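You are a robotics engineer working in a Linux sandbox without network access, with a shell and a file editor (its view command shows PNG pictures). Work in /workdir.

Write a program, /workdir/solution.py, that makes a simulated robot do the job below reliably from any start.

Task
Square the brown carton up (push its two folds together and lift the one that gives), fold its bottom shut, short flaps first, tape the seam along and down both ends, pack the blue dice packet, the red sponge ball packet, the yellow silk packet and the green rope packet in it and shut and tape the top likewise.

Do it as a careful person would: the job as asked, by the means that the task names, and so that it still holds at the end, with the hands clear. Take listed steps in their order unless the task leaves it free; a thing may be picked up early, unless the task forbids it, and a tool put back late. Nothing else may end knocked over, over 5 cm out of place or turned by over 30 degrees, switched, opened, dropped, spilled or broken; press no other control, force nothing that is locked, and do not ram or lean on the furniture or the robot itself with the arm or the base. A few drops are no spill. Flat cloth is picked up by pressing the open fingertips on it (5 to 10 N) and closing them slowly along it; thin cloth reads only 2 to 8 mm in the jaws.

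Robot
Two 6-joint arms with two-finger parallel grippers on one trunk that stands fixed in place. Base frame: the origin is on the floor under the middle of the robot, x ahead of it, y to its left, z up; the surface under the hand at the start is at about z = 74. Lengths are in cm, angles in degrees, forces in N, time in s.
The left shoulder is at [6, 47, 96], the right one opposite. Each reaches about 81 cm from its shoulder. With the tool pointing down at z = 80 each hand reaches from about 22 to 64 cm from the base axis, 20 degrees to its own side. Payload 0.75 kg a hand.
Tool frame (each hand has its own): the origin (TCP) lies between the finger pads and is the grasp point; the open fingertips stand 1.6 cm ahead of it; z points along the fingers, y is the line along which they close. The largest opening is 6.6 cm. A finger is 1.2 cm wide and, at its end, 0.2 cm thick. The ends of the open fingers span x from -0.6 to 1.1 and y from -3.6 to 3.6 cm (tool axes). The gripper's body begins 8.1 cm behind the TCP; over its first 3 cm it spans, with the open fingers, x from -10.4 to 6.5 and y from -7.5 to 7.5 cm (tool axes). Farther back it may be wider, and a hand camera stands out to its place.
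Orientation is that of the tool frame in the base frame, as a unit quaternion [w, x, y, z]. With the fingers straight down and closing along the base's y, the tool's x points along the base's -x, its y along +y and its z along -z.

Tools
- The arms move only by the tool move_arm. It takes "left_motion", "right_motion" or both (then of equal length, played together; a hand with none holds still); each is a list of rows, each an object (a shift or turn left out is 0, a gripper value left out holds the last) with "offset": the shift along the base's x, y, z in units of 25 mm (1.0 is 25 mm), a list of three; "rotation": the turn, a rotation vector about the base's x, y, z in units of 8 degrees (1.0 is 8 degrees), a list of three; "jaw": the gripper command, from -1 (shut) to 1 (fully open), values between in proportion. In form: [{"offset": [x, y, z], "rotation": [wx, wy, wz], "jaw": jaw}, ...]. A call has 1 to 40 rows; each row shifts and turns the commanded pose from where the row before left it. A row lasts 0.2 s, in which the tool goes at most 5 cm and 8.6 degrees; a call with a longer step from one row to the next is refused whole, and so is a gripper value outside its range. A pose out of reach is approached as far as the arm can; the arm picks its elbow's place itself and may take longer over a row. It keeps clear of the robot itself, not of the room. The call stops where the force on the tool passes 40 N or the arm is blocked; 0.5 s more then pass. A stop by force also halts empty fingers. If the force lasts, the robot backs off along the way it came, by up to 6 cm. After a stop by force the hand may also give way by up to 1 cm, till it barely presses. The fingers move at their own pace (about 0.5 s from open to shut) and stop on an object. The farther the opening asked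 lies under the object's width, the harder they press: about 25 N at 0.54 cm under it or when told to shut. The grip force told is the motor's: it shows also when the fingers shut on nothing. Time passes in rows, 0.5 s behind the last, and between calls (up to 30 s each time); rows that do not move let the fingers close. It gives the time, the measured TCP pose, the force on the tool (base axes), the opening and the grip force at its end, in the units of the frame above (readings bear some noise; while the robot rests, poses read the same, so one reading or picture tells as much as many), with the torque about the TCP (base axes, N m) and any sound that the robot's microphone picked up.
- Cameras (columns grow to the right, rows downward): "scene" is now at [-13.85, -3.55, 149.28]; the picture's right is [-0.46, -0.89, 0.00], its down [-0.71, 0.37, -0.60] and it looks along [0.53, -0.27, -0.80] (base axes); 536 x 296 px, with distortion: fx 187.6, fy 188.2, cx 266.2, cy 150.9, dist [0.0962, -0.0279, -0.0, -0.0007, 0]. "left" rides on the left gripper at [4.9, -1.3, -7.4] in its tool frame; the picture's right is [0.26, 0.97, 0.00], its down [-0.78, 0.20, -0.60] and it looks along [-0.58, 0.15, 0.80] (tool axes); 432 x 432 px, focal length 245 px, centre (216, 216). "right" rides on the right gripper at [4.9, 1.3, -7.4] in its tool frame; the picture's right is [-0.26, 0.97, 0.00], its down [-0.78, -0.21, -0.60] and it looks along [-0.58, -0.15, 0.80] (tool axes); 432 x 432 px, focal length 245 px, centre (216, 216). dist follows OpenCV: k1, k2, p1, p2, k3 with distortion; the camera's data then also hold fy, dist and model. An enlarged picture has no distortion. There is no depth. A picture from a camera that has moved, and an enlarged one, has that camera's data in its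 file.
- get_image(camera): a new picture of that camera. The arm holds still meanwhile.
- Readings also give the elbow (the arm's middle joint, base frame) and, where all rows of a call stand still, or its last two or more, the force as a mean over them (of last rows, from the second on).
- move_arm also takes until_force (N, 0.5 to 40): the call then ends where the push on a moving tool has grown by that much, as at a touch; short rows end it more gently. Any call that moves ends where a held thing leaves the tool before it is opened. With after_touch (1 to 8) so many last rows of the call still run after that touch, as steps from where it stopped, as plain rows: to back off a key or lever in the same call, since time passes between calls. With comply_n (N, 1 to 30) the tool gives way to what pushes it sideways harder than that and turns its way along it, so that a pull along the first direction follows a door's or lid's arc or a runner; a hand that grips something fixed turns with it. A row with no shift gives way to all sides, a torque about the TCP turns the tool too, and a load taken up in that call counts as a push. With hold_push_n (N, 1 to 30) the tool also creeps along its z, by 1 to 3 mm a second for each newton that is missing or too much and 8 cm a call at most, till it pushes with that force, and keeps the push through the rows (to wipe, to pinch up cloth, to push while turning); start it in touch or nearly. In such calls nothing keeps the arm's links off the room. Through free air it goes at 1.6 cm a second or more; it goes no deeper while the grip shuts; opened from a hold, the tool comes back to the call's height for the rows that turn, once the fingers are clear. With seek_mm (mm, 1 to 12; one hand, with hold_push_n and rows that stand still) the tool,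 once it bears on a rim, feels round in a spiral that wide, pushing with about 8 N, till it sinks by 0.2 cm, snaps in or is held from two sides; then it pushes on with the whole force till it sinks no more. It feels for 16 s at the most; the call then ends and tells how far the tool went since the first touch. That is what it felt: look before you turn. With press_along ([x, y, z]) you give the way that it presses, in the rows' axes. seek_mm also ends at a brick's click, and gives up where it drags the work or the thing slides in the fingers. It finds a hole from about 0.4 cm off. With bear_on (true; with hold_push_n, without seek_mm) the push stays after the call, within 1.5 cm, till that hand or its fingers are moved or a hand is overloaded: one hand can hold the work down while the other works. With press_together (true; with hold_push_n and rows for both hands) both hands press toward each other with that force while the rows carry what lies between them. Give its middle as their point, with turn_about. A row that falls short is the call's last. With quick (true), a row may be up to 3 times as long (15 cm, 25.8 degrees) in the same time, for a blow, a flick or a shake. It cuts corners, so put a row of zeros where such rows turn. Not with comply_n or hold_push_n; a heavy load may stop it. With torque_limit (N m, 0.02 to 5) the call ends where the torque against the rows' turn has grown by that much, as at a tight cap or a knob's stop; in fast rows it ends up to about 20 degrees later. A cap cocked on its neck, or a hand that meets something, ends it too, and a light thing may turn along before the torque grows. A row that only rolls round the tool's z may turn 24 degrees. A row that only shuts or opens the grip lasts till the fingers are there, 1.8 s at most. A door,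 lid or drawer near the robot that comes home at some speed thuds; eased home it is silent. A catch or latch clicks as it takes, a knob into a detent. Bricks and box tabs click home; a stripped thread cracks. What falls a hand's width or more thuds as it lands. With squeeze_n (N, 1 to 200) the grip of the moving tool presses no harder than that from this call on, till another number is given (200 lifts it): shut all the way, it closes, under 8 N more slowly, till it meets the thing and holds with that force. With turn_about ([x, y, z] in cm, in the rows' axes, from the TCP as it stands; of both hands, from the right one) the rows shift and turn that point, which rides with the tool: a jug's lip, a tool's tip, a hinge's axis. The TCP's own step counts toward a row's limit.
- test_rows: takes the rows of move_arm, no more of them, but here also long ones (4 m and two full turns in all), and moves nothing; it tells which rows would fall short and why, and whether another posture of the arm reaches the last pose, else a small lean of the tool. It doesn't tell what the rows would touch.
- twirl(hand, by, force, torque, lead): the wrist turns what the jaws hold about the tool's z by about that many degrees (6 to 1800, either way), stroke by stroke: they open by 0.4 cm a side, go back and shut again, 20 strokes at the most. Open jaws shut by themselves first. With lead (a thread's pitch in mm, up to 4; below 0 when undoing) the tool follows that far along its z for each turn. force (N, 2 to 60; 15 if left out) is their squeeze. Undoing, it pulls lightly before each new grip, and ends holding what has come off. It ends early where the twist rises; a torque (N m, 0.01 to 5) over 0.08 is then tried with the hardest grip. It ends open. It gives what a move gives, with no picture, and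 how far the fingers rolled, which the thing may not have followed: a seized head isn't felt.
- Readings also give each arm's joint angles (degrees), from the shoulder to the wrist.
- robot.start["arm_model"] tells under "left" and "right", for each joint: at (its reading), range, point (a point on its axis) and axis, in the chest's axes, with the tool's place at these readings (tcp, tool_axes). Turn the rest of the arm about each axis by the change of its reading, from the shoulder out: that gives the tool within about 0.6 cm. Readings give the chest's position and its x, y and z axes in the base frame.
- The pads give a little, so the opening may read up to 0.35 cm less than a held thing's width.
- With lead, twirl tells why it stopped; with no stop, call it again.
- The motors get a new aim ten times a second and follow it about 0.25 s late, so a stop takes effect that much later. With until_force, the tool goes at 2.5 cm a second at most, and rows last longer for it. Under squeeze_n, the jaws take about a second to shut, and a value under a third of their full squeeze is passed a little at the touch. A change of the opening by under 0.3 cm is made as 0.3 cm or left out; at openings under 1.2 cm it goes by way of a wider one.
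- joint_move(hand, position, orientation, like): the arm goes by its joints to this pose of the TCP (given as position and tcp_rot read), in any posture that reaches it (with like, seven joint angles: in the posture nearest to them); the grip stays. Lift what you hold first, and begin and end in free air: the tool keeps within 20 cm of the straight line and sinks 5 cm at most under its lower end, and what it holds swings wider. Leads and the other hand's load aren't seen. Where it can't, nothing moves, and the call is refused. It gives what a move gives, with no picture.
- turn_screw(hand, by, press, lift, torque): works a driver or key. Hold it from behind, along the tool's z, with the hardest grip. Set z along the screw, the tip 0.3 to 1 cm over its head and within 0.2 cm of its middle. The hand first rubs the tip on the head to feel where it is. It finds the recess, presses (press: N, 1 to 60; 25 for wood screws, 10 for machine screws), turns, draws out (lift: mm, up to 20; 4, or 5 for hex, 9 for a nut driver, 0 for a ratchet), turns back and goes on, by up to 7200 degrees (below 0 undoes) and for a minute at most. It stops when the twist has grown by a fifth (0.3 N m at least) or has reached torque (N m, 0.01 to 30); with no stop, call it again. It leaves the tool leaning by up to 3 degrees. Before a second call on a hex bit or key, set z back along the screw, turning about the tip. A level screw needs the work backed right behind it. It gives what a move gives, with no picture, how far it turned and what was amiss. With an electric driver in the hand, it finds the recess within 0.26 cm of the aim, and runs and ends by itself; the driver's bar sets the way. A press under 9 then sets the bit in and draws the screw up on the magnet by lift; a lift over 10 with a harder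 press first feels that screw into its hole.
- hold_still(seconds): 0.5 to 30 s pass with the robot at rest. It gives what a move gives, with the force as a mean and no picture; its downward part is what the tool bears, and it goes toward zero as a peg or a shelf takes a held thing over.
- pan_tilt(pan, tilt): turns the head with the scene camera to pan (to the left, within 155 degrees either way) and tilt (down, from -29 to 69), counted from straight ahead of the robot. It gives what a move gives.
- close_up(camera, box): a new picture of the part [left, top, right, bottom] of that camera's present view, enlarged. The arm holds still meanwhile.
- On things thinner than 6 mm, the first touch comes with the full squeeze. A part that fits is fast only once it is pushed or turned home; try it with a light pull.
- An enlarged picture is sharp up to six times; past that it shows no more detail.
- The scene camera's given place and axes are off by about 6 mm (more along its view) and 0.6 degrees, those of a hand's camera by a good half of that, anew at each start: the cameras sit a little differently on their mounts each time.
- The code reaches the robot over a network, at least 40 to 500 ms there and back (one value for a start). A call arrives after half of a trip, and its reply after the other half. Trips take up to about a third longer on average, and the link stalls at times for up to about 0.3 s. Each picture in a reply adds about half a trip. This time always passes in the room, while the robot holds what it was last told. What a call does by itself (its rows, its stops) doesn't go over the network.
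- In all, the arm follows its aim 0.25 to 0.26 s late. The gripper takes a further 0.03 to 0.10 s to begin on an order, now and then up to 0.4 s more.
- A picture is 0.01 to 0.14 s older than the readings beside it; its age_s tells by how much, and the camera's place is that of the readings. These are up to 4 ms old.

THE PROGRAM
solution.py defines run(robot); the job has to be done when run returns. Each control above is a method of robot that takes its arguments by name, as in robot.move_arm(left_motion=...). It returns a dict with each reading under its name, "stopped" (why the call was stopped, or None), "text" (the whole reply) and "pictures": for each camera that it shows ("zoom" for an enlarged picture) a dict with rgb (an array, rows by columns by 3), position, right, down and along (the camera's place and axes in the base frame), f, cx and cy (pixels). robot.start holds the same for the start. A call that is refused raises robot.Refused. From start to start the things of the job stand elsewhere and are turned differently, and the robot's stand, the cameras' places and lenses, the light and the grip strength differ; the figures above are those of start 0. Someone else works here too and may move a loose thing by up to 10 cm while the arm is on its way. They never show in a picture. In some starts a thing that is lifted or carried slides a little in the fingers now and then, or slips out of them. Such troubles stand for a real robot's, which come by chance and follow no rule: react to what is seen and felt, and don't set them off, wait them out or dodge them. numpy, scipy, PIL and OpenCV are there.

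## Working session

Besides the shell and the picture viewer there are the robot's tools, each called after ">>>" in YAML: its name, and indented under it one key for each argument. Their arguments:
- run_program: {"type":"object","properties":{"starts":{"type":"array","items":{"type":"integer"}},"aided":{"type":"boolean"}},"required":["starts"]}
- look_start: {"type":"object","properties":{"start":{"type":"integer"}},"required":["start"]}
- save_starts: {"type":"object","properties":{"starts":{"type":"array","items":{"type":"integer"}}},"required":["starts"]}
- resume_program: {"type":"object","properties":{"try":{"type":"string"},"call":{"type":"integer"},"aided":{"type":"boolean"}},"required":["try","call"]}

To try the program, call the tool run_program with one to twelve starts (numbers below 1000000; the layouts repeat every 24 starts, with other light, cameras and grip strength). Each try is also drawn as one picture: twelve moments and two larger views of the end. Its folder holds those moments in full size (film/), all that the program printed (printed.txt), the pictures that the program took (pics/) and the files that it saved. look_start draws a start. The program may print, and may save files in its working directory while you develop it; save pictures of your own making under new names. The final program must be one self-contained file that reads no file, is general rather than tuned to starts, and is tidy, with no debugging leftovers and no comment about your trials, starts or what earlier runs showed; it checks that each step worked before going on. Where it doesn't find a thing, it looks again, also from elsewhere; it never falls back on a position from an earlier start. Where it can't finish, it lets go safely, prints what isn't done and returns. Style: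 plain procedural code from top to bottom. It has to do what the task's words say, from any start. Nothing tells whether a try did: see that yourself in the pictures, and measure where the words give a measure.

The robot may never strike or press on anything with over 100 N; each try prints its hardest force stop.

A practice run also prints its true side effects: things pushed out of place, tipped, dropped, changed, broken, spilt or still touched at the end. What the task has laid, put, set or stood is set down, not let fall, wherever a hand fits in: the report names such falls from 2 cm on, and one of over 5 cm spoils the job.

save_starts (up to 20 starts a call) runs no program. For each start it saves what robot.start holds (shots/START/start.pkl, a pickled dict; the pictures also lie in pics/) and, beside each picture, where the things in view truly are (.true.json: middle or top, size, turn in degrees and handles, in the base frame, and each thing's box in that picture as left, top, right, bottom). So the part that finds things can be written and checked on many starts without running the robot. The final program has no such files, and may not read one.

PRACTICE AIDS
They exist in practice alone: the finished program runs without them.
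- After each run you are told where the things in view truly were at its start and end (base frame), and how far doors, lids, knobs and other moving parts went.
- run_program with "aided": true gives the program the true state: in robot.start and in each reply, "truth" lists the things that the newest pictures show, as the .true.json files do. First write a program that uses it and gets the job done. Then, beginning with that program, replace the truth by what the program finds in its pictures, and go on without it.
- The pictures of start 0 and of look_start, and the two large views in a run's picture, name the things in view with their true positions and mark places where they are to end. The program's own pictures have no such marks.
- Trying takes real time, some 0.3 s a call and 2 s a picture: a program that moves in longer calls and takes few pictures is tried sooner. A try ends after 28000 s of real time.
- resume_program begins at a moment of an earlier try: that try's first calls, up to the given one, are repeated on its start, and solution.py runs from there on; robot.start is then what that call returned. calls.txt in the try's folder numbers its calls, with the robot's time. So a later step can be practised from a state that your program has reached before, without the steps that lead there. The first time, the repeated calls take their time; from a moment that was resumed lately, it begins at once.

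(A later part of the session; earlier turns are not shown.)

>>> run_program:
  starts: [1077,45,69,117,133,109,107,119,131,101,110,116]
  aided: true

```text
start 1077: the program ran to its end; ended at 2053 s after 1153 calls; force stops 0; side effects: none; picture: runs/169_start1077/film.png
truly, at the start (base frame, cm): brown carton middle [37.4, -4.2, 74.2], turned -88.0 degrees; blue dice packet middle [34.2, 18.6, 76.0], turned -86.0 degrees; brown carton inside top [33.0, -4.3, 81.8], turned -88.0 degrees; red sponge ball packet middle [40.6, 24.2, 76.5], turned -91.0 degrees; yellow silk packet middle [47.3, 19.4, 75.8], turned -87.0 degrees; green rope packet middle [53.5, 23.5, 76.3], turned -92.0 degrees; brown carton left wall middle [37.3, -0.7, 74.8], turned to 2.0 degrees (shut 90.0, open 0.0); stock tray middle [43.7, 21.3, 74.6], turned -89.0 degrees; brown carton left bottom flap middle [28.8, -1.0, 74.8], turned to 0.0 degrees (shut 90.0, open 0.0); brown carton front bottom flap middle [28.5, -4.5, 74.2], turned to 0.0 degrees (shut 90.0, open 0.0); brown carton left top flap middle [45.8, -0.4, 74.8], turned to 0.0 degrees (shut 90.0, open 0.0); brown carton front top flap middle [46.3, -3.9, 74.2], turned to 0.0 degrees (shut 90.0, open 0.0); brown carton back wall middle [38.0, -19.2, 75.1], turned to 178.0 degrees (shut 90.0, open 0.0); brown carton back bottom flap middle [29.1, -19.5, 75.1], turned to 0.0 degrees (shut 90.0, open 0.0); brown carton back top flap middle [46.8, -18.8, 75.1], turned to 0.0 degrees (shut 90.0, open 0.0); red tape gun middle [44.3, -37.6, 76.9], turned 12.0 degrees
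truly, at the end (base frame, cm): brown carton middle [39.2, -24.0, 79.2], turned 169.0 degrees; green rope packet middle [35.4, -18.8, 76.4], turned 170.0 degrees; red tape gun middle [44.4, -37.6, 76.9], turned 10.0 degrees; brown carton front top flap middle [39.9, -20.2, 84.3], turned to 90.0 degrees (shut 90.0, open 0.0); red t-shirt middle [59.4, 52.6, 79.0], its own corners (two of the hem, then the upper outer ends) [[55.1, 42.8, 74.6], [56.9, 46.0, 74.5], [63.4, 43.0, 77.4], [61.9, 43.0, 74.8]], the middle of its top edge [61.6, 58.4, 82.3], 12% lying open; brown carton right top flap middle [33.2, -14.9, 83.9], turned to 90.0 degrees (shut 90.0, open 0.0); washing basket middle [60.0, 53.0, 78.2], turned 180.0 degrees; brown carton left top flap middle [47.6, -17.9, 83.9], turned to 90.1 degrees (shut 90.0, open 0.0); brown carton right wall middle [29.4, -14.3, 79.2], turned to 87.7 degrees (shut 90.0, open 0.0); stock tray middle [43.5, 21.2, 74.6], turned -89.0 degrees; brown carton back top flap middle [40.8, -12.5, 84.3], turned to 90.3 degrees (shut 90.0, open 0.0)
truly, parts that move: brown carton left wall turns from 90 (shut) to 0 (open) degrees: 2 at the start, 2 to 135 on the way, 87.7 at the end; brown carton left bottom flap turns from 90 (shut) to 0 (open) degrees: 0 at the start, 0 to 171 on the way, 89.7 at the end; brown carton front bottom flap turns from 90 (shut) to 0 (open) degrees: 0 at the start, -2 to 90.5 on the way, 90 at the end; brown carton left top flap turns from 90 (shut) to 0 (open) degrees: 0 at the start, -0.1 to 146.6 on the way, 90.1 at the end; brown carton front top flap turns from 90 (shut) to 0 (open) degrees: 0 at the start, -58.4 to 90.4 on the way, 90 at the end; brown carton back wall turns from 90 (shut) to 0 (open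) degrees: 178 at the start, 45 to 178 on the way, 92.3 at the end; brown carton back bottom flap turns from 90 (shut) to 0 (open) degrees: 0 at the start, -3.1 to 90.4 on the way, 90 at the end; brown carton back top flap turns from 90 (shut) to 0 (open) degrees: 0 at the start, -65.2 to 90.3 on the way, 90.3 at the end

start 45: the program ran to its end; ended at 2207 s after 1240 calls; force stops 0; side effects: none; picture: runs/169_start45/film.png
truly, at the start (base frame, cm): brown carton middle [37.4, -4.2, 74.2], turned -88.0 degrees; blue dice packet middle [34.2, 18.6, 76.0], turned -86.0 degrees; brown carton inside top [33.0, -4.3, 81.8], turned -88.0 degrees; red sponge ball packet middle [40.6, 24.2, 76.5], turned -91.0 degrees; yellow silk packet middle [47.3, 19.4, 75.8], turned -87.0 degrees; green rope packet middle [53.5, 23.5, 76.3], turned -92.0 degrees; stock tray middle [43.7, 21.3, 74.6], turned -89.0 degrees; brown carton left bottom flap middle [28.8, -1.0, 74.8], turned to 0.0 degrees (shut 90.0, open 0.0); brown carton front bottom flap middle [28.5, -4.5, 74.2], turned to 0.0 degrees (shut 90.0, open 0.0); brown carton left wall middle [37.3, -0.7, 74.8], turned to 2.0 degrees (shut 90.0, open 0.0); brown carton left top flap middle [45.8, -0.4, 74.8], turned to 0.0 degrees (shut 90.0, open 0.0); brown carton back bottom flap middle [29.1, -19.5, 75.1], turned to 0.0 degrees (shut 90.0, open 0.0); brown carton back wall middle [38.0, -19.2, 75.1], turned to 178.0 degrees (shut 90.0, open 0.0); brown carton front top flap middle [46.3, -3.9, 74.2], turned to 0.0 degrees (shut 90.0, open 0.0); brown carton back top flap middle [46.8, -18.8, 75.1], turned to 0.0 degrees (shut 90.0, open 0.0); red t-shirt middle [59.4, 52.6, 79.0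], its own corners (two of the hem, then the upper outer ends) [[55.1, 42.8, 74.6], [56.9, 46.0, 74.5], [63.4, 43.0, 77.4], [61.9, 43.0, 74.8]], the middle of its top edge [61.6, 58.4, 82.3], 12% lying open
truly, at the end (base frame, cm): brown carton middle [38.4, -24.6, 79.2], turned 167.0 degrees; green rope packet middle [34.5, -19.2, 76.4], turned 166.0 degrees; red tape gun middle [44.8, -37.5, 76.9], turned 10.0 degrees; brown carton front top flap middle [39.3, -20.9, 84.3], turned to 89.9 degrees (shut 90.0, open 0.0); red t-shirt middle [59.4, 52.6, 79.0], its own corners (two of the hem, then the upper outer ends) [[55.1, 42.8, 74.6], [56.9, 46.0, 74.5], [63.4, 43.0, 77.4], [61.9, 43.0, 74.8]], the middle of its top edge [61.6, 58.4, 82.3], 12% lying open; brown carton right top flap middle [32.7, -15.3, 83.9], turned to 90.0 degrees (shut 90.0, open 0.0); brown carton left top flap middle [47.0, -18.9, 83.9], turned to 90.0 degrees (shut 90.0, open 0.0); washing basket middle [60.0, 53.0, 78.2], turned 180.0 degrees; brown carton right wall middle [28.9, -14.6, 79.2], turned to 87.6 degrees (shut 90.0, open 0.0); stock tray middle [43.9, 21.2, 74.6], turned -90.0 degrees; brown carton back top flap middle [40.4, -13.2, 84.3], turned to 90.3 degrees (shut 90.0, open 0.0)
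truly, parts that move: brown carton left bottom flap turns from 90 (shut) to 0 (open) degrees: 0 at the start, 0 to 171.1 on the way, 89.7 at the end; brown carton front bottom flap turns from 90 (shut) to 0 (open) degrees: 0 at the start, -2 to 90.5 on the way, 90 at the end; brown carton left wall turns from 90 (shut) to 0 (open) degrees: 2 at the start, 2 to 135 on the way, 87.6 at the end; brown carton left top flap turns from 90 (shut) to 0 (open) degrees: 0 at the start, -0.1 to 146.6 on the way, 90 at the end; brown carton back bottom flap turns from 90 (shut) to 0 (open) degrees: 0 at the start, -10.6 to 90.4 on the way, 90 at the end; brown carton back wall turns from 90 (shut) to 0 (open) degrees: 178 at the start, 45 to 178 on the way, 92.4 at the end; brown carton front top flap turns from 90 (shut) to 0 (open) degrees: 0 at the start, -64.9 to 90.3 on the way, 89.9 at the end; brown carton back top flap turns from 90 (shut) to 0 (open) degrees: 0 at the start, -60.1 to 90.3 on the way, 90.3 at the end

start 69: the program ran to its end; ended at 2500 s after 1286 calls; force stops 0; side effects: none; picture: runs/169_start69/film.png
truly, at the start (base frame, cm): blue dice packet middle [34.2, 18.6, 76.0], turned -86.0 degrees; brown carton inside top [33.0, -4.3, 81.8], turned -88.0 degrees; red sponge ball packet middle [40.6, 24.3, 76.5], turned -91.0 degrees; yellow silk packet middle [47.3, 19.4, 75.8], turned -87.0 degrees; green rope packet middle [53.5, 23.5, 76.3], turned -92.0 degrees; brown carton left wall middle [37.3, -0.7, 74.8], turned to 2.0 degrees (shut 90.0, open 0.0); brown carton front bottom flap middle [28.5, -4.5, 74.2], turned to 0.0 degrees (shut 90.0, open 0.0); brown carton left bottom flap middle [28.8, -1.0, 74.8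], turned to 0.0 degrees (shut 90.0, open 0.0); stock tray middle [43.7, 21.3, 74.6], turned -89.0 degrees; brown carton back wall middle [38.0, -19.1, 75.1], turned to 178.0 degrees (shut 90.0, open 0.0); brown carton back bottom flap middle [29.1, -19.5, 75.1], turned to 0.0 degrees (shut 90.0, open 0.0); brown carton left top flap middle [45.8, -0.3, 74.8], turned to 0.0 degrees (shut 90.0, open 0.0); brown carton front top flap middle [46.3, -3.8, 74.2], turned to 0.0 degrees (shut 90.0, open 0.0); brown carton back top flap middle [46.8, -18.8, 75.1], turned to 0.0 degrees (shut 90.0, open 0.0); red t-shirt middle [59.4, 52.7, 79.0], its own corners (two of the hem, then the upper outer ends) [[55.1, 42.8, 74.6], [56.9, 46.0, 74.5], [63.4, 43.0, 77.4], [61.9, 43.0, 74.8]], the middle of its top edge [61.6, 58.5, 82.3], 12% lying open; washing basket middle [60.0, 53.0, 78.2], turned -180.0 degrees
truly, at the end (base frame, cm): brown carton middle [38.5, -24.6, 79.2], turned 167.0 degrees; brown carton inside top [40.3, -17.1, 74.8], turned 167.0 degrees; green rope packet middle [34.9, -19.4, 76.4], turned 169.0 degrees; red tape gun middle [44.3, -37.6, 76.9], turned 10.0 degrees; brown carton front top flap middle [39.4, -20.9, 84.4], turned to 89.1 degrees (shut 90.0, open 0.0); red t-shirt middle [59.4, 52.7, 79.0], its own corners (two of the hem, then the upper outer ends) [[55.1, 42.8, 74.6], [56.9, 46.0, 74.5], [63.4, 43.0, 77.4], [61.9, 43.0, 74.8]], the middle of its top edge [61.6, 58.5, 82.3], 12% lying open; brown carton right top flap middle [33.0, -15.3, 83.9], turned to 90.0 degrees (shut 90.0, open 0.0); brown carton left top flap middle [47.3, -18.8, 83.9], turned to 90.0 degrees (shut 90.0, open 0.0); washing basket middle [60.0, 53.0, 78.2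], turned -180.0 degrees; brown carton right wall middle [29.3, -14.5, 79.2], turned to 88.6 degrees (shut 90.0, open 0.0); stock tray middle [43.7, 21.3, 74.6], turned -89.0 degrees; brown carton back top flap middle [40.9, -13.3, 84.3], turned to 90.3 degrees (shut 90.0, open 0.0)
truly, parts that move: brown carton left wall turns from 90 (shut) to 0 (open) degrees: 2 at the start, 2 to 135 on the way, 88.6 at the end; brown carton front bottom flap turns from 90 (shut) to 0 (open) degrees: 0 at the start, -1.9 to 90.9 on the way, 90 at the end; brown carton left bottom flap turns from 90 (shut) to 0 (open) degrees: 0 at the start, 0 to 172 on the way, 89.7 at the end; brown carton back wall turns from 90 (shut) to 0 (open) degrees: 178 at the start, 45 to 178 on the way, 91.4 at the end; brown carton back bottom flap turns from 90 (shut) to 0 (open) degrees: 0 at the start, -2.2 to 90.8 on the way, 90 at the end; brown carton left top flap turns from 90 (shut) to 0 (open) degrees: 0 at the start, -0.1 to 146.6 on the way, 90 at the end; brown carton front top flap turns from 90 (shut) to 0 (open) degrees: 0 at the start, -64.5 to 90.4 on the way, 89.1 at the end; brown carton back top flap turns from 90 (shut) to 0 (open) degrees: 0 at the start, -54.6 to 90.4 on the way, 90.3 at the end

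start 117: the program ran to its end; ended at 2134 s after 1149 calls; force stops 0; side effects: none; picture: runs/169_start117/film.png
truly, at the start (base frame, cm): blue dice packet middle [34.2, 18.6, 76.0], turned -86.0 degrees; brown carton inside top [33.0, -4.3, 81.8], turned -88.0 degrees; red sponge ball packet middle [40.6, 24.2, 76.5], turned -91.0 degrees; yellow silk packet middle [47.3, 19.4, 75.8], turned -87.0 degrees; green rope packet middle [53.5, 23.5, 76.3], turned -92.0 degrees; brown carton left wall middle [37.3, -0.7, 74.8], turned to 2.0 degrees (shut 90.0, open 0.0); brown carton front bottom flap middle [28.5, -4.5, 74.2], turned to 0.0 degrees (shut 90.0, open 0.0); brown carton left bottom flap middle [28.8, -1.0, 74.8], turned to 0.0 degrees (shut 90.0, open 0.0); brown carton back wall middle [38.0, -19.2, 75.1], turned to 178.0 degrees (shut 90.0, open 0.0); brown carton back bottom flap middle [29.1, -19.5, 75.1], turned to 0.0 degrees (shut 90.0, open 0.0); stock tray middle [43.7, 21.3, 74.6], turned -89.0 degrees; brown carton front top flap middle [46.3, -3.9, 74.2], turned to 0.0 degrees (shut 90.0, open 0.0); brown carton left top flap middle [45.8, -0.4, 74.8], turned to 0.0 degrees (shut 90.0, open 0.0); brown carton back top flap middle [46.8, -18.8, 75.1], turned to 0.0 degrees (shut 90.0, open 0.0); red t-shirt middle [59.4, 52.6, 79.0], its own corners (two of the hem, then the upper outer ends) [[55.1, 42.8, 74.6], [56.9, 46.0, 74.5], [63.4, 43.0, 77.4], [61.9, 43.0, 74.8]], the middle of its top edge [61.6, 58.4, 82.3], 12% lying open; washing basket middle [60.0, 53.0, 78.2], turned 180.0 degrees
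truly, at the end (base frame, cm): brown carton middle [38.9, -24.2, 79.2], turned 169.0 degrees; green rope packet middle [34.8, -18.8, 76.4], turned 169.0 degrees; red tape gun middle [44.4, -37.6, 76.9], turned 11.0 degrees; brown carton front top flap middle [39.7, -20.4, 84.3], turned to 89.8 degrees (shut 90.0, open 0.0); red t-shirt middle [59.4, 52.6, 79.0], its own corners (two of the hem, then the upper outer ends) [[55.1, 42.8, 74.6], [56.9, 46.0, 74.5], [63.4, 43.0, 77.4], [61.9, 43.0, 74.8]], the middle of its top edge [61.6, 58.4, 82.3], 12% lying open; brown carton right top flap middle [33.0, -15.0, 83.9], turned to 90.0 degrees (shut 90.0, open 0.0); brown carton left top flap middle [47.4, -18.2, 83.9], turned to 90.0 degrees (shut 90.0, open 0.0); washing basket middle [60.0, 53.0, 78.2], turned 180.0 degrees; brown carton right wall middle [29.2, -14.4, 79.2], turned to 87.9 degrees (shut 90.0, open 0.0); stock tray middle [43.5, 21.3, 74.6], turned -89.0 degrees; brown carton back top flap middle [40.7, -12.7, 84.3], turned to 90.3 degrees (shut 90.0, open 0.0)
truly, parts that move: brown carton left wall turns from 90 (shut) to 0 (open) degrees: 2 at the start, 2 to 135 on the way, 87.9 at the end; brown carton front bottom flap turns from 90 (shut) to 0 (open) degrees: 0 at the start, -3.1 to 90.5 on the way, 90 at the end; brown carton left bottom flap turns from 90 (shut) to 0 (open) degrees: 0 at the start, 0 to 170.7 on the way, 89.7 at the end; brown carton back wall turns from 90 (shut) to 0 (open) degrees: 178 at the start, 45 to 178 on the way, 92.1 at the end; brown carton back bottom flap turns from 90 (shut) to 0 (open) degrees: 0 at the start, -8.4 to 90.5 on the way, 90 at the end; brown carton front top flap turns from 90 (shut) to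 0 (open) degrees: 0 at the start, -54.8 to 90.4 on the way, 89.8 at the end; brown carton left top flap turns from 90 (shut) to 0 (open) degrees: 0 at the start, 0 to 146.5 on the way, 90 at the end; brown carton back top flap turns from 90 (shut) to 0 (open) degrees: 0 at the start, -62.7 to 90.3 on the way, 90.3 at the end

start 133: the program ran to its end; ended at 2726 s after 1452 calls; force stops 0; side effects: none; picture: runs/169_start133/film.png
truly, at the start (base frame, cm): brown carton middle [39.6, -15.5, 74.2], turned -116.0 degrees; blue dice packet middle [47.8, 17.9, 76.0], turned 108.0 degrees; brown carton inside top [35.6, -13.6, 81.8], turned -116.0 degrees; red sponge ball packet middle [42.9, 10.9, 76.5], turned 102.0 degrees; yellow silk packet middle [35.2, 14.1, 75.8], turned 107.0 degrees; green rope packet middle [30.2, 8.7, 76.3], turned 102.0 degrees; stock tray middle [39.2, 13.1, 74.6], turned 105.0 degrees; brown carton back wall middle [32.9, -29.0, 75.1], turned to 178.0 degrees (shut 90.0, open 0.0); brown carton left wall middle [41.1, -12.4, 74.8], turned to 2.0 degrees (shut 90.0, open 0.0); brown carton front bottom flap middle [31.6, -11.6, 74.2], turned to 0.0 degrees (shut 90.0, open 0.0); brown carton back bottom flap middle [25.0, -25.1, 75.1], turned to 0.0 degrees (shut 90.0, open 0.0); brown carton front top flap middle [47.5, -19.5, 74.2], turned to 0.0 degrees (shut 90.0, open 0.0); brown carton left bottom flap middle [33.5, -8.6, 74.8], turned to 0.0 degrees (shut 90.0, open 0.0); brown carton back top flap middle [40.9, -32.9, 75.1], turned to 0.0 degrees (shut 90.0, open 0.0); brown carton left top flap middle [48.7, -16.2, 74.8], turned to 0.0 degrees (shut 90.0, open 0.0); red tape gun middle [48.1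, -45.7, 76.9], turned 9.0 degrees
truly, at the end (base frame, cm): brown carton middle [39.6, -24.0, 79.2], turned 169.0 degrees; blue dice packet middle [46.0, -20.5, 76.1], turned 171.0 degrees; red tape gun middle [48.1, -45.6, 76.9], turned 6.0 degrees; brown carton front top flap middle [40.3, -20.3, 84.3], turned to 89.8 degrees (shut 90.0, open 0.0); red t-shirt middle [59.4, 42.6, 79.0], its own corners (two of the hem, then the upper outer ends) [[55.1, 32.8, 74.6], [56.9, 36.0, 74.5], [63.4, 33.0, 77.4], [61.9, 33.0, 74.8]], the middle of its top edge [61.6, 48.4, 82.3], 12% lying open; brown carton right top flap middle [33.7, -15.0, 83.9], turned to 90.0 degrees (shut 90.0, open 0.0); washing basket middle [60.0, 43.0, 78.2], turned 180.0 degrees; brown carton left top flap middle [48.2, -17.8, 83.9], turned to 90.1 degrees (shut 90.0, open 0.0); brown carton right wall middle [30.0, -14.4, 79.2], turned to 89.1 degrees (shut 90.0, open 0.0); brown carton back top flap middle [41.6, -12.6, 84.3], turned to 90.3 degrees (shut 90.0, open 0.0)
truly, parts that move: brown carton back wall turns from 90 (shut) to 0 (open) degrees: 178 at the start, 45 to 178 on the way, 90.9 at the end; brown carton left wall turns from 90 (shut) to 0 (open) degrees: 2 at the start, 2 to 135 on the way, 89.1 at the end; brown carton front bottom flap turns from 90 (shut) to 0 (open) degrees: 0 at the start, -2 to 91.1 on the way, 90 at the end; brown carton back bottom flap turns from 90 (shut) to 0 (open) degrees: 0 at the start, -5.3 to 91.1 on the way, 90 at the end; brown carton front top flap turns from 90 (shut) to 0 (open) degrees: 0 at the start, -55.9 to 90.4 on the way, 89.8 at the end; brown carton left bottom flap turns from 90 (shut) to 0 (open) degrees: 0 at the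 start, 0 to 171.5 on the way, 89.7 at the end; brown carton back top flap turns from 90 (shut) to 0 (open) degrees: 0 at the start, -56 to 90.4 on the way, 90.3 at the end; brown carton left top flap turns from 90 (shut) to 0 (open) degrees: 0 at the start, -0.1 to 146.5 on the way, 90.1 at the end

start 109: the program ran to its end; ended at 2125 s after 1242 calls; force stops 0; side effects: none; picture: runs/169_start109/film.png
truly, at the start (base frame, cm): brown carton middle [39.6, -15.5, 74.2], turned -116.0 degrees; blue dice packet middle [47.8, 17.9, 76.0], turned 108.0 degrees; brown carton inside top [35.6, -13.6, 81.8], turned -116.0 degrees; red sponge ball packet middle [42.9, 10.9, 76.5], turned 102.0 degrees; yellow silk packet middle [35.2, 14.1, 75.8], turned 107.0 degrees; green rope packet middle [30.2, 8.7, 76.3], turned 102.0 degrees; brown carton back top flap middle [40.9, -32.9, 75.1], turned to 0.0 degrees (shut 90.0, open 0.0); brown carton back wall middle [32.9, -29.0, 75.1], turned to 178.0 degrees (shut 90.0, open 0.0); brown carton front top flap middle [47.5, -19.5, 74.2], turned to 0.0 degrees (shut 90.0, open 0.0); stock tray middle [39.2, 13.1, 74.6], turned 105.0 degrees; brown carton left top flap middle [48.7, -16.2, 74.8], turned to 0.0 degrees (shut 90.0, open 0.0); brown carton left wall middle [41.1, -12.4, 74.8], turned to 2.0 degrees (shut 90.0, open 0.0); brown carton back bottom flap middle [25.0, -25.1, 75.1], turned to 0.0 degrees (shut 90.0, open 0.0); brown carton front bottom flap middle [31.6, -11.6, 74.2], turned to 0.0 degrees (shut 90.0, open 0.0); brown carton left bottom flap middle [33.5, -8.6, 74.8], turned to 0.0 degrees (shut 90.0, open 0.0); red tape gun middle [48.1, -45.7, 76.9], turned 9.0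 degrees
truly, at the end (base frame, cm): brown carton middle [38.7, -24.1, 79.2], turned 170.0 degrees; blue dice packet middle [45.8, -21.0, 76.1], turned 171.0 degrees; red tape gun middle [48.3, -45.5, 76.9], turned 7.0 degrees; brown carton front top flap middle [39.3, -20.3, 84.3], turned to 89.9 degrees (shut 90.0, open 0.0); brown carton right top flap middle [33.0, -15.5, 83.9], turned to 90.0 degrees (shut 90.0, open 0.0); red t-shirt middle [59.4, 42.6, 79.0], its own corners (two of the hem, then the upper outer ends) [[55.1, 32.8, 74.6], [56.9, 36.0, 74.5], [63.4, 33.0, 77.4], [61.9, 33.0, 74.8]], the middle of its top edge [61.6, 48.4, 82.3], 12% lying open; brown carton left top flap middle [47.6, -17.7, 83.9], turned to 90.0 degrees (shut 90.0, open 0.0); washing basket middle [60.0, 43.0, 78.2], turned 180.0 degrees; brown carton right wall middle [29.3, -14.7, 79.2], turned to 92.3 degrees (shut 90.0, open 0.0); brown carton front bottom flap middle [39.3, -20.3, 74.2], turned to 90.0 degrees (shut 90.0, open 0.0); brown carton back top flap middle [41.2, -12.8, 84.3], turned to 90.3 degrees (shut 90.0, open 0.0)
truly, parts that move: brown carton back top flap turns from 90 (shut) to 0 (open) degrees: 0 at the start, -53.8 to 90.3 on the way, 90.3 at the end; brown carton back wall turns from 90 (shut) to 0 (open) degrees: 178 at the start, 45 to 178 on the way, 87.7 at the end; brown carton front top flap turns from 90 (shut) to 0 (open) degrees: 0 at the start, -58.5 to 90.3 on the way, 89.9 at the end; brown carton left top flap turns from 90 (shut) to 0 (open) degrees: 0 at the start, -0.1 to 146.5 on the way, 90 at the end; brown carton left wall turns from 90 (shut) to 0 (open) degrees: 2 at the start, 2 to 135 on the way, 92.3 at the end; brown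 carton back bottom flap turns from 90 (shut) to 0 (open) degrees: 0 at the start, -4.8 to 90.5 on the way, 90 at the end; brown carton front bottom flap turns from 90 (shut) to 0 (open) degrees: 0 at the start, -1.9 to 90.4 on the way, 90 at the end; brown carton left bottom flap turns from 90 (shut) to 0 (open) degrees: 0 at the start, 0 to 171.3 on the way, 89.7 at the end

start 107: the program ran to its end; ended at 2333 s after 1243 calls; force stops 0; side effects: none; picture: runs/169_start107/film.png
truly, at the start (base frame, cm): brown carton middle [44.5, -8.9, 74.2], turned -76.0 degrees; blue dice packet middle [61.8, 18.2, 76.0], turned 80.0 degrees; brown carton inside top [40.1, -10.0, 81.8], turned -76.0 degrees; red sponge ball packet middle [54.2, 14.4, 76.5], turned 75.0 degrees; yellow silk packet middle [49.0, 20.8, 75.8], turned 79.0 degrees; green rope packet middle [42.0, 18.3, 76.3], turned 74.0 degrees; brown carton left bottom flap middle [35.4, -7.6, 74.8], turned to 0.0 degrees (shut 90.0, open 0.0); brown carton front bottom flap middle [35.8, -11.1, 74.2], turned to 0.0 degrees (shut 90.0, open 0.0); brown carton left wall middle [43.6, -5.5, 74.8], turned to 2.0 degrees (shut 90.0, open 0.0); brown carton back bottom flap middle [39.5, -25.7, 75.1], turned to 0.0 degrees (shut 90.0, open 0.0); stock tray middle [52.0, 18.0, 74.6], turned 77.0 degrees; brown carton back wall middle [48.2, -23.5, 75.1], turned to 178.0 degrees (shut 90.0, open 0.0); brown carton left top flap middle [51.8, -3.4, 74.8], turned to 0.0 degrees (shut 90.0, open 0.0); brown carton front top flap middle [53.1, -6.7, 74.2], turned to 0.0 degrees (shut 90.0, open 0.0); brown carton back top flap middle [56.8, -21.3, 75.1], turned to 0.0 degrees (shut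 90.0, open 0.0); red tape gun middle [54.7, -42.8, 76.9], turned 23.0 degrees
truly, at the end (base frame, cm): brown carton middle [40.6, -23.4, 79.2], turned 166.0 degrees; blue dice packet middle [47.0, -20.5, 76.1], turned 168.0 degrees; brown carton inside top [42.4, -15.9, 74.8], turned 166.0 degrees; brown carton front top flap middle [41.5, -19.7, 84.3], turned to 89.9 degrees (shut 90.0, open 0.0); red tape gun middle [55.0, -42.7, 76.9], turned 22.0 degrees; brown carton right top flap middle [35.1, -14.1, 83.9], turned to 90.0 degrees (shut 90.0, open 0.0); brown carton left top flap middle [49.4, -17.7, 83.9], turned to 90.0 degrees (shut 90.0, open 0.0); brown carton right wall middle [31.4, -13.2, 79.2], turned to 88.8 degrees (shut 90.0, open 0.0)
truly, parts that move: brown carton left bottom flap turns from 90 (shut) to 0 (open) degrees: 0 at the start, 0 to 170.5 on the way, 89.7 at the end; brown carton front bottom flap turns from 90 (shut) to 0 (open) degrees: 0 at the start, -2.4 to 91 on the way, 90 at the end; brown carton left wall turns from 90 (shut) to 0 (open) degrees: 2 at the start, 2 to 135 on the way, 88.8 at the end; brown carton back bottom flap turns from 90 (shut) to 0 (open) degrees: 0 at the start, -13.1 to 90.8 on the way, 90 at the end; brown carton back wall turns from 90 (shut) to 0 (open) degrees: 178 at the start, 45 to 178 on the way, 91.2 at the end; brown carton left top flap turns from 90 (shut) to 0 (open) degrees: 0 at the start, -0.1 to 146.5 on the way, 90 at the end; brown carton front top flap turns from 90 (shut) to 0 (open) degrees: 0 at the start, -60.6 to 90.4 on the way, 89.9 at the end; brown carton back top flap turns from 90 (shut) to 0 (open) degrees: 0 at the start, -58.8 to 90.3 on the way, 90.3 at the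 end

start 119: the program ran to its end; ended at 2050 s after 1187 calls; force stops 0; side effects: none; picture: runs/169_start119/film.png
truly, at the start (base frame, cm): brown carton middle [41.7, -7.6, 74.2], turned -88.0 degrees; blue dice packet middle [35.8, 16.3, 76.0], turned -88.0 degrees; brown carton inside top [37.2, -7.8, 81.8], turned -88.0 degrees; red sponge ball packet middle [42.4, 21.7, 76.5], turned -93.0 degrees; yellow silk packet middle [48.9, 16.6, 75.8], turned -89.0 degrees; green rope packet middle [55.2, 20.5, 76.3], turned -94.0 degrees; brown carton left bottom flap middle [33.1, -4.5, 74.8], turned to 0.0 degrees (shut 90.0, open 0.0); brown carton front bottom flap middle [32.8, -8.0, 74.2], turned to 0.0 degrees (shut 90.0, open 0.0); brown carton left wall middle [41.6, -4.1, 74.8], turned to 2.0 degrees (shut 90.0, open 0.0); stock tray middle [45.4, 18.6, 74.6], turned -91.0 degrees; brown carton back bottom flap middle [33.4, -23.0, 75.1], turned to 0.0 degrees (shut 90.0, open 0.0); brown carton back wall middle [42.3, -22.6, 75.1], turned to 178.0 degrees (shut 90.0, open 0.0); brown carton left top flap middle [50.0, -3.8, 74.8], turned to 0.0 degrees (shut 90.0, open 0.0); brown carton front top flap middle [50.6, -7.3, 74.2], turned to 0.0 degrees (shut 90.0, open 0.0); brown carton back top flap middle [51.2, -22.2, 75.1], turned to 0.0 degrees (shut 90.0, open 0.0); red tape gun middle [49.0, -40.8, 76.9], turned 22.0 degrees
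truly, at the end (base frame, cm): brown carton middle [37.2, -23.4, 79.2], turned 167.0 degrees; green rope packet middle [33.1, -18.4, 76.4], turned 169.0 degrees; red tape gun middle [49.4, -41.4, 76.9], turned 15.0 degrees; brown carton front top flap middle [38.1, -19.7, 84.3], turned to 89.9 degrees (shut 90.0, open 0.0); brown carton right top flap middle [32.0, -14.5, 83.9], turned to 90.0 degrees (shut 90.0, open 0.0); brown carton left top flap middle [46.4, -17.5, 83.9], turned to 90.0 degrees (shut 90.0, open 0.0); red t-shirt middle [64.4, 47.6, 79.0], its own corners (two of the hem, then the upper outer ends) [[60.1, 37.8, 74.6], [61.9, 41.0, 74.5], [68.4, 38.0, 77.4], [66.9, 38.0, 74.8]], the middle of its top edge [66.6, 53.4, 82.3], 12% lying open
truly, parts that move: brown carton left bottom flap turns from 90 (shut) to 0 (open) degrees: 0 at the start, 0 to 169.8 on the way, 89.7 at the end; brown carton front bottom flap turns from 90 (shut) to 0 (open) degrees: 0 at the start, -3.2 to 90.4 on the way, 90 at the end; brown carton left wall turns from 90 (shut) to 0 (open) degrees: 2 at the start, 2 to 135 on the way, 92.1 at the end; brown carton back bottom flap turns from 90 (shut) to 0 (open) degrees: 0 at the start, -1.7 to 90.4 on the way, 90 at the end; brown carton back wall turns from 90 (shut) to 0 (open) degrees: 178 at the start, 45 to 178 on the way, 87.9 at the end; brown carton left top flap turns from 90 (shut) to 0 (open) degrees: 0 at the start, -0.1 to 146.6 on the way, 90 at the end; brown carton front top flap turns from 90 (shut) to 0 (open) degrees: 0 at the start, -59.8 to 90.3 on the way, 89.9 at the end; brown carton back top flap turns from 90 (shut) to 0 (open) degrees: 0 at the start, -52.6 to 90.3 on the way, 90.3 at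 the end

start 131: the program ran to its end; ended at 2152 s after 1247 calls; force stops 0; side effects: none; picture: runs/169_start131/film.png
truly, at the start (base frame, cm): brown carton middle [44.5, -8.9, 74.2], turned -76.0 degrees; blue dice packet middle [61.8, 18.2, 76.0], turned 80.0 degrees; brown carton inside top [40.1, -10.0, 81.8], turned -76.0 degrees; red sponge ball packet middle [54.2, 14.4, 76.5], turned 75.0 degrees; yellow silk packet middle [49.0, 20.8, 75.8], turned 79.0 degrees; green rope packet middle [42.0, 18.3, 76.3], turned 74.0 degrees; brown carton left bottom flap middle [35.4, -7.6, 74.8], turned to 0.0 degrees (shut 90.0, open 0.0); brown carton front bottom flap middle [35.8, -11.1, 74.2], turned to 0.0 degrees (shut 90.0, open 0.0); brown carton left wall middle [43.6, -5.5, 74.8], turned to 2.0 degrees (shut 90.0, open 0.0); brown carton back bottom flap middle [39.5, -25.7, 75.1], turned to 0.0 degrees (shut 90.0, open 0.0); brown carton back wall middle [48.2, -23.5, 75.1], turned to 178.0 degrees (shut 90.0, open 0.0); stock tray middle [52.0, 18.0, 74.6], turned 77.0 degrees; brown carton left top flap middle [51.8, -3.4, 74.8], turned to 0.0 degrees (shut 90.0, open 0.0); brown carton front top flap middle [53.1, -6.7, 74.2], turned to 0.0 degrees (shut 90.0, open 0.0); brown carton back top flap middle [56.8, -21.3, 75.1], turned to 0.0 degrees (shut 90.0, open 0.0); red tape gun middle [54.7, -42.8, 76.9], turned 23.0 degrees
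truly, at the end (base frame, cm): brown carton middle [38.8, -23.9, 79.2], turned 168.0 degrees; blue dice packet middle [45.5, -20.9, 76.1], turned 168.0 degrees; brown carton inside top [40.4, -16.4, 74.8], turned 168.0 degrees; brown carton front top flap middle [39.6, -20.2, 84.3], turned to 89.9 degrees (shut 90.0, open 0.0); red tape gun middle [55.4, -44.1, 76.9], turned 13.0 degrees; brown carton right top flap middle [33.0, -14.8, 83.9], turned to 90.0 degrees (shut 90.0, open 0.0); brown carton left top flap middle [47.4, -17.9, 83.9], turned to 90.1 degrees (shut 90.0, open 0.0)
truly, parts that move: brown carton left bottom flap turns from 90 (shut) to 0 (open) degrees: 0 at the start, 0 to 168.9 on the way, 89.7 at the end; brown carton front bottom flap turns from 90 (shut) to 0 (open) degrees: 0 at the start, -1.9 to 90.9 on the way, 90 at the end; brown carton left wall turns from 90 (shut) to 0 (open) degrees: 2 at the start, 2 to 135 on the way, 88.9 at the end; brown carton back bottom flap turns from 90 (shut) to 0 (open) degrees: 0 at the start, -6.2 to 90.8 on the way, 90 at the end; brown carton back wall turns from 90 (shut) to 0 (open) degrees: 178 at the start, 45 to 178 on the way, 91.1 at the end; brown carton left top flap turns from 90 (shut) to 0 (open) degrees: 0 at the start, 0 to 146.6 on the way, 90.1 at the end; brown carton front top flap turns from 90 (shut) to 0 (open) degrees: 0 at the start, -54.2 to 90.4 on the way, 89.9 at the end; brown carton back top flap turns from 90 (shut) to 0 (open) degrees: 0 at the start, -66.3 to 90.4 on the way, 90.3 at the end

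start 101: the program ran to its end; ended at 2112 s after 1181 calls; force stops 0; side effects: none; picture: runs/169_start101/film.png
truly, at the start (base frame, cm): blue dice packet middle [40.4, 16.0, 76.0], turned -93.0 degrees; brown carton inside top [42.6, -9.0, 81.8], turned -96.0 degrees; red sponge ball packet middle [47.4, 20.9, 76.5], turned -98.0 degrees; yellow silk packet middle [53.5, 15.3, 75.8], turned -94.0 degrees; green rope packet middle [60.0, 18.6, 76.3], turned -99.0 degrees; brown carton front bottom flap middle [38.2, -8.5, 74.2], turned to 0.0 degrees (shut 90.0, open 0.0); brown carton left bottom flap middle [39.0, -5.1, 74.8], turned to 0.0 degrees (shut 90.0, open 0.0); brown carton back bottom flap middle [36.8, -23.5, 75.1], turned to 0.0 degrees (shut 90.0, open 0.0); brown carton left wall middle [47.4, -5.9, 74.8], turned to 2.0 degrees (shut 90.0, open 0.0); brown carton back wall middle [45.6, -24.3, 75.1], turned to 178.0 degrees (shut 90.0, open 0.0); brown carton left top flap middle [55.9, -6.7, 74.8], turned to 0.0 degrees (shut 90.0, open 0.0); brown carton front top flap middle [55.9, -10.3, 74.2], turned to 0.0 degrees (shut 90.0, open 0.0)
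truly, at the end (base frame, cm): brown carton middle [39.4, -23.0, 79.2], turned 168.0 degrees; brown carton inside top [41.0, -15.5, 74.8], turned 168.0 degrees; green rope packet middle [34.9, -17.9, 76.4], turned 170.0 degrees; brown carton front top flap middle [40.2, -19.2, 84.3], turned to 90.0 degrees (shut 90.0, open 0.0); red tape gun middle [54.9, -42.8, 76.9], turned 3.0 degrees; brown carton right top flap middle [33.8, -13.8, 83.9], turned to 90.0 degrees (shut 90.0, open 0.0); brown carton left top flap middle [48.1, -17.1, 83.9], turned to 90.0 degrees (shut 90.0, open 0.0); brown carton right wall middle [30.0, -13.0, 79.2], turned to 89.1 degrees (shut 90.0, open 0.0); brown carton front bottom flap middle [40.2, -19.2, 74.2], turned to 90.0 degrees (shut 90.0, open 0.0)
truly, parts that move: brown carton front bottom flap turns from 90 (shut) to 0 (open) degrees: 0 at the start, -2.6 to 90.7 on the way, 90 at the end; brown carton left bottom flap turns from 90 (shut) to 0 (open) degrees: 0 at the start, 0 to 168.1 on the way, 89.7 at the end; brown carton back bottom flap turns from 90 (shut) to 0 (open) degrees: 0 at the start, -4.1 to 90.7 on the way, 90 at the end; brown carton left wall turns from 90 (shut) to 0 (open) degrees: 2 at the start, 2 to 135 on the way, 89.1 at the end; brown carton back wall turns from 90 (shut) to 0 (open) degrees: 178 at the start, 45 to 178 on the way, 90.9 at the end; brown carton left top flap turns from 90 (shut) to 0 (open) degrees: 0 at the start, 0 to 146.5 on the way, 90 at the end; brown carton front top flap turns from 90 (shut) to 0 (open) degrees: 0 at the start, -55.9 to 90.3 on the way, 90 at the end; brown carton back top flap turns from 90 (shut) to 0 (open) degrees: 0 at the start, -53.8 to 90.3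 on the way, 90.3 at the end

start 110: the program ran to its end; ended at 2256 s after 1307 calls; force stops 0; side effects: none; picture: runs/169_start110/film.png
truly, at the start (base frame, cm): brown carton middle [41.2, -15.7, 74.2], turned -105.0 degrees; blue dice packet middle [42.2, 15.7, 76.0], turned -102.0 degrees; brown carton inside top [36.9, -14.6, 81.8], turned -105.0 degrees; red sponge ball packet middle [49.9, 19.4, 76.5], turned -107.0 degrees; yellow silk packet middle [55.0, 12.8, 75.8], turned -103.0 degrees; green rope packet middle [62.0, 15.1, 76.3], turned -108.0 degrees; brown carton left bottom flap middle [33.9, -10.2, 74.8], turned to 0.0 degrees (shut 90.0, open 0.0); brown carton front bottom flap middle [32.6, -13.5, 74.2], turned to 0.0 degrees (shut 90.0, open 0.0); brown carton left wall middle [42.1, -12.3, 74.8], turned to 2.0 degrees (shut 90.0, open 0.0); stock tray middle [52.0, 15.7, 74.6], turned -105.0 degrees; brown carton back bottom flap middle [28.8, -28.0, 75.1], turned to 0.0 degrees (shut 90.0, open 0.0); brown carton back wall middle [37.4, -30.2, 75.1], turned to 178.0 degrees (shut 90.0, open 0.0); brown carton left top flap middle [50.3, -14.5, 74.8], turned to 0.0 degrees (shut 90.0, open 0.0); brown carton front top flap middle [49.8, -18.0, 74.2], turned to 0.0 degrees (shut 90.0, open 0.0); brown carton back top flap middle [46.0, -32.5, 75.1], turned to 0.0 degrees (shut 90.0, open 0.0)
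truly, at the end (base frame, cm): brown carton middle [38.0, -23.3, 79.2], turned 169.0 degrees; green rope packet middle [33.9, -18.4, 76.4], turned 168.0 degrees; brown carton front top flap middle [38.8, -19.6, 84.3], turned to 89.6 degrees (shut 90.0, open 0.0); red tape gun middle [55.0, -48.7, 76.9], turned 17.0 degrees; brown carton right top flap middle [32.2, -14.3, 83.9], turned to 90.0 degrees (shut 90.0, open 0.0); brown carton left top flap middle [46.7, -17.2, 83.9], turned to 90.1 degrees (shut 90.0, open 0.0)
truly, parts that move: brown carton left bottom flap turns from 90 (shut) to 0 (open) degrees: 0 at the start, 0 to 171 on the way, 89.7 at the end; brown carton front bottom flap turns from 90 (shut) to 0 (open) degrees: 0 at the start, -3.2 to 90.9 on the way, 90 at the end; brown carton left wall turns from 90 (shut) to 0 (open) degrees: 2 at the start, 2 to 135 on the way, 89.2 at the end; brown carton back bottom flap turns from 90 (shut) to 0 (open) degrees: 0 at the start, -7.6 to 90.9 on the way, 90 at the end; brown carton back wall turns from 90 (shut) to 0 (open) degrees: 178 at the start, 45 to 178 on the way, 90.8 at the end; brown carton left top flap turns from 90 (shut) to 0 (open) degrees: 0 at the start, -0.1 to 146.5 on the way, 90.1 at the end; brown carton front top flap turns from 90 (shut) to 0 (open) degrees: 0 at the start, -56.6 to 90.4 on the way, 89.6 at the end; brown carton back top flap turns from 90 (shut) to 0 (open) degrees: 0 at the start, -54.4 to 90.4 on the way, 90.3 at the end

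start 116: the program ran to its end; ended at 2046 s after 1153 calls; force stops 0; side effects: none; picture: runs/169_start116/film.png
truly, at the start (base frame, cm): brown carton middle [39.4, -11.6, 74.2], turned -90.0 degrees; blue dice packet middle [30.2, 11.3, 76.0], turned -87.0 degrees; brown carton inside top [34.9, -11.7, 81.8], turned -90.0 degrees; red sponge ball packet middle [36.7, 16.8, 76.5], turned -92.0 degrees; yellow silk packet middle [43.3, 11.8, 75.8], turned -88.0 degrees; green rope packet middle [49.5, 15.8, 76.3], turned -93.0 degrees; stock tray middle [39.7, 13.8, 74.6], turned -90.0 degrees; brown carton back wall middle [39.5, -26.6, 75.1], turned to 178.0 degrees (shut 90.0, open 0.0); brown carton back bottom flap middle [30.6, -26.7, 75.1], turned to 0.0 degrees (shut 90.0, open 0.0); brown carton front bottom flap middle [30.5, -11.7, 74.2], turned to 0.0 degrees (shut 90.0, open 0.0); brown carton back top flap middle [48.4, -26.6, 75.1], turned to 0.0 degrees (shut 90.0, open 0.0); brown carton left wall middle [39.4, -8.1, 74.8], turned to 2.0 degrees (shut 90.0, open 0.0); brown carton left bottom flap middle [30.9, -8.2, 74.8], turned to 0.0 degrees (shut 90.0, open 0.0); brown carton front top flap middle [48.3, -11.6, 74.2], turned to 0.0 degrees (shut 90.0, open 0.0); brown carton left top flap middle [47.9, -8.1, 74.8], turned to 0.0 degrees (shut 90.0, open 0.0); red tape gun middle [43.1, -48.6, 76.9], turned 13.0 degrees
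truly, at the end (base frame, cm): brown carton middle [39.8, -24.3, 79.2], turned 169.0 degrees; brown carton inside top [41.3, -16.8, 74.8], turned 169.0 degrees; green rope packet middle [35.5, -19.2, 76.4], turned 169.0 degrees; red tape gun middle [43.1, -48.7, 76.9], turned 11.0 degrees; brown carton front top flap middle [40.5, -20.5, 84.3], turned to 89.9 degrees (shut 90.0, open 0.0); brown carton right top flap middle [33.8, -15.1, 83.9], turned to 90.0 degrees (shut 90.0, open 0.0); red t-shirt middle [59.4, 42.6, 79.0], its own corners (two of the hem, then the upper outer ends) [[55.1, 32.8, 74.6], [56.9, 36.0, 74.5], [63.4, 33.0, 77.4], [61.9, 33.0, 74.8]], the middle of its top edge [61.6, 48.4, 82.3], 12% lying open; brown carton right wall middle [30.0, -14.5, 79.2], turned to 87.7 degrees (shut 90.0, open 0.0); washing basket middle [60.0, 43.0, 78.2], turned 180.0 degrees; brown carton front bottom flap middle [40.5, -20.5, 74.2], turned to 90.0 degrees (shut 90.0, open 0.0); brown carton back top flap middle [41.5, -12.9, 84.3], turned to 90.3 degrees (shut 90.0, open 0.0)
truly, parts that move: brown carton back wall turns from 90 (shut) to 0 (open) degrees: 178 at the start, 45 to 178 on the way, 92.3 at the end; brown carton back bottom flap turns from 90 (shut) to 0 (open) degrees: 0 at the start, -5.5 to 90.4 on the way, 90 at the end; brown carton front bottom flap turns from 90 (shut) to 0 (open) degrees: 0 at the start, -1.9 to 90.4 on the way, 90 at the end; brown carton back top flap turns from 90 (shut) to 0 (open) degrees: 0 at the start, -58.9 to 90.3 on the way, 90.3 at the end; brown carton left wall turns from 90 (shut) to 0 (open) degrees: 2 at the start, 2 to 135 on the way, 87.7 at the end; brown carton left bottom flap turns from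 90 (shut) to 0 (open) degrees: 0 at the start, 0 to 171.5 on the way, 89.7 at the end; brown carton front top flap turns from 90 (shut) to 0 (open) degrees: 0 at the start, -60.7 to 90.4 on the way, 89.9 at the end; brown carton left top flap turns from 90 (shut) to 0 (open) degrees: 0 at the start, -0.1 to 146.5 on the way, 90 at the end
```

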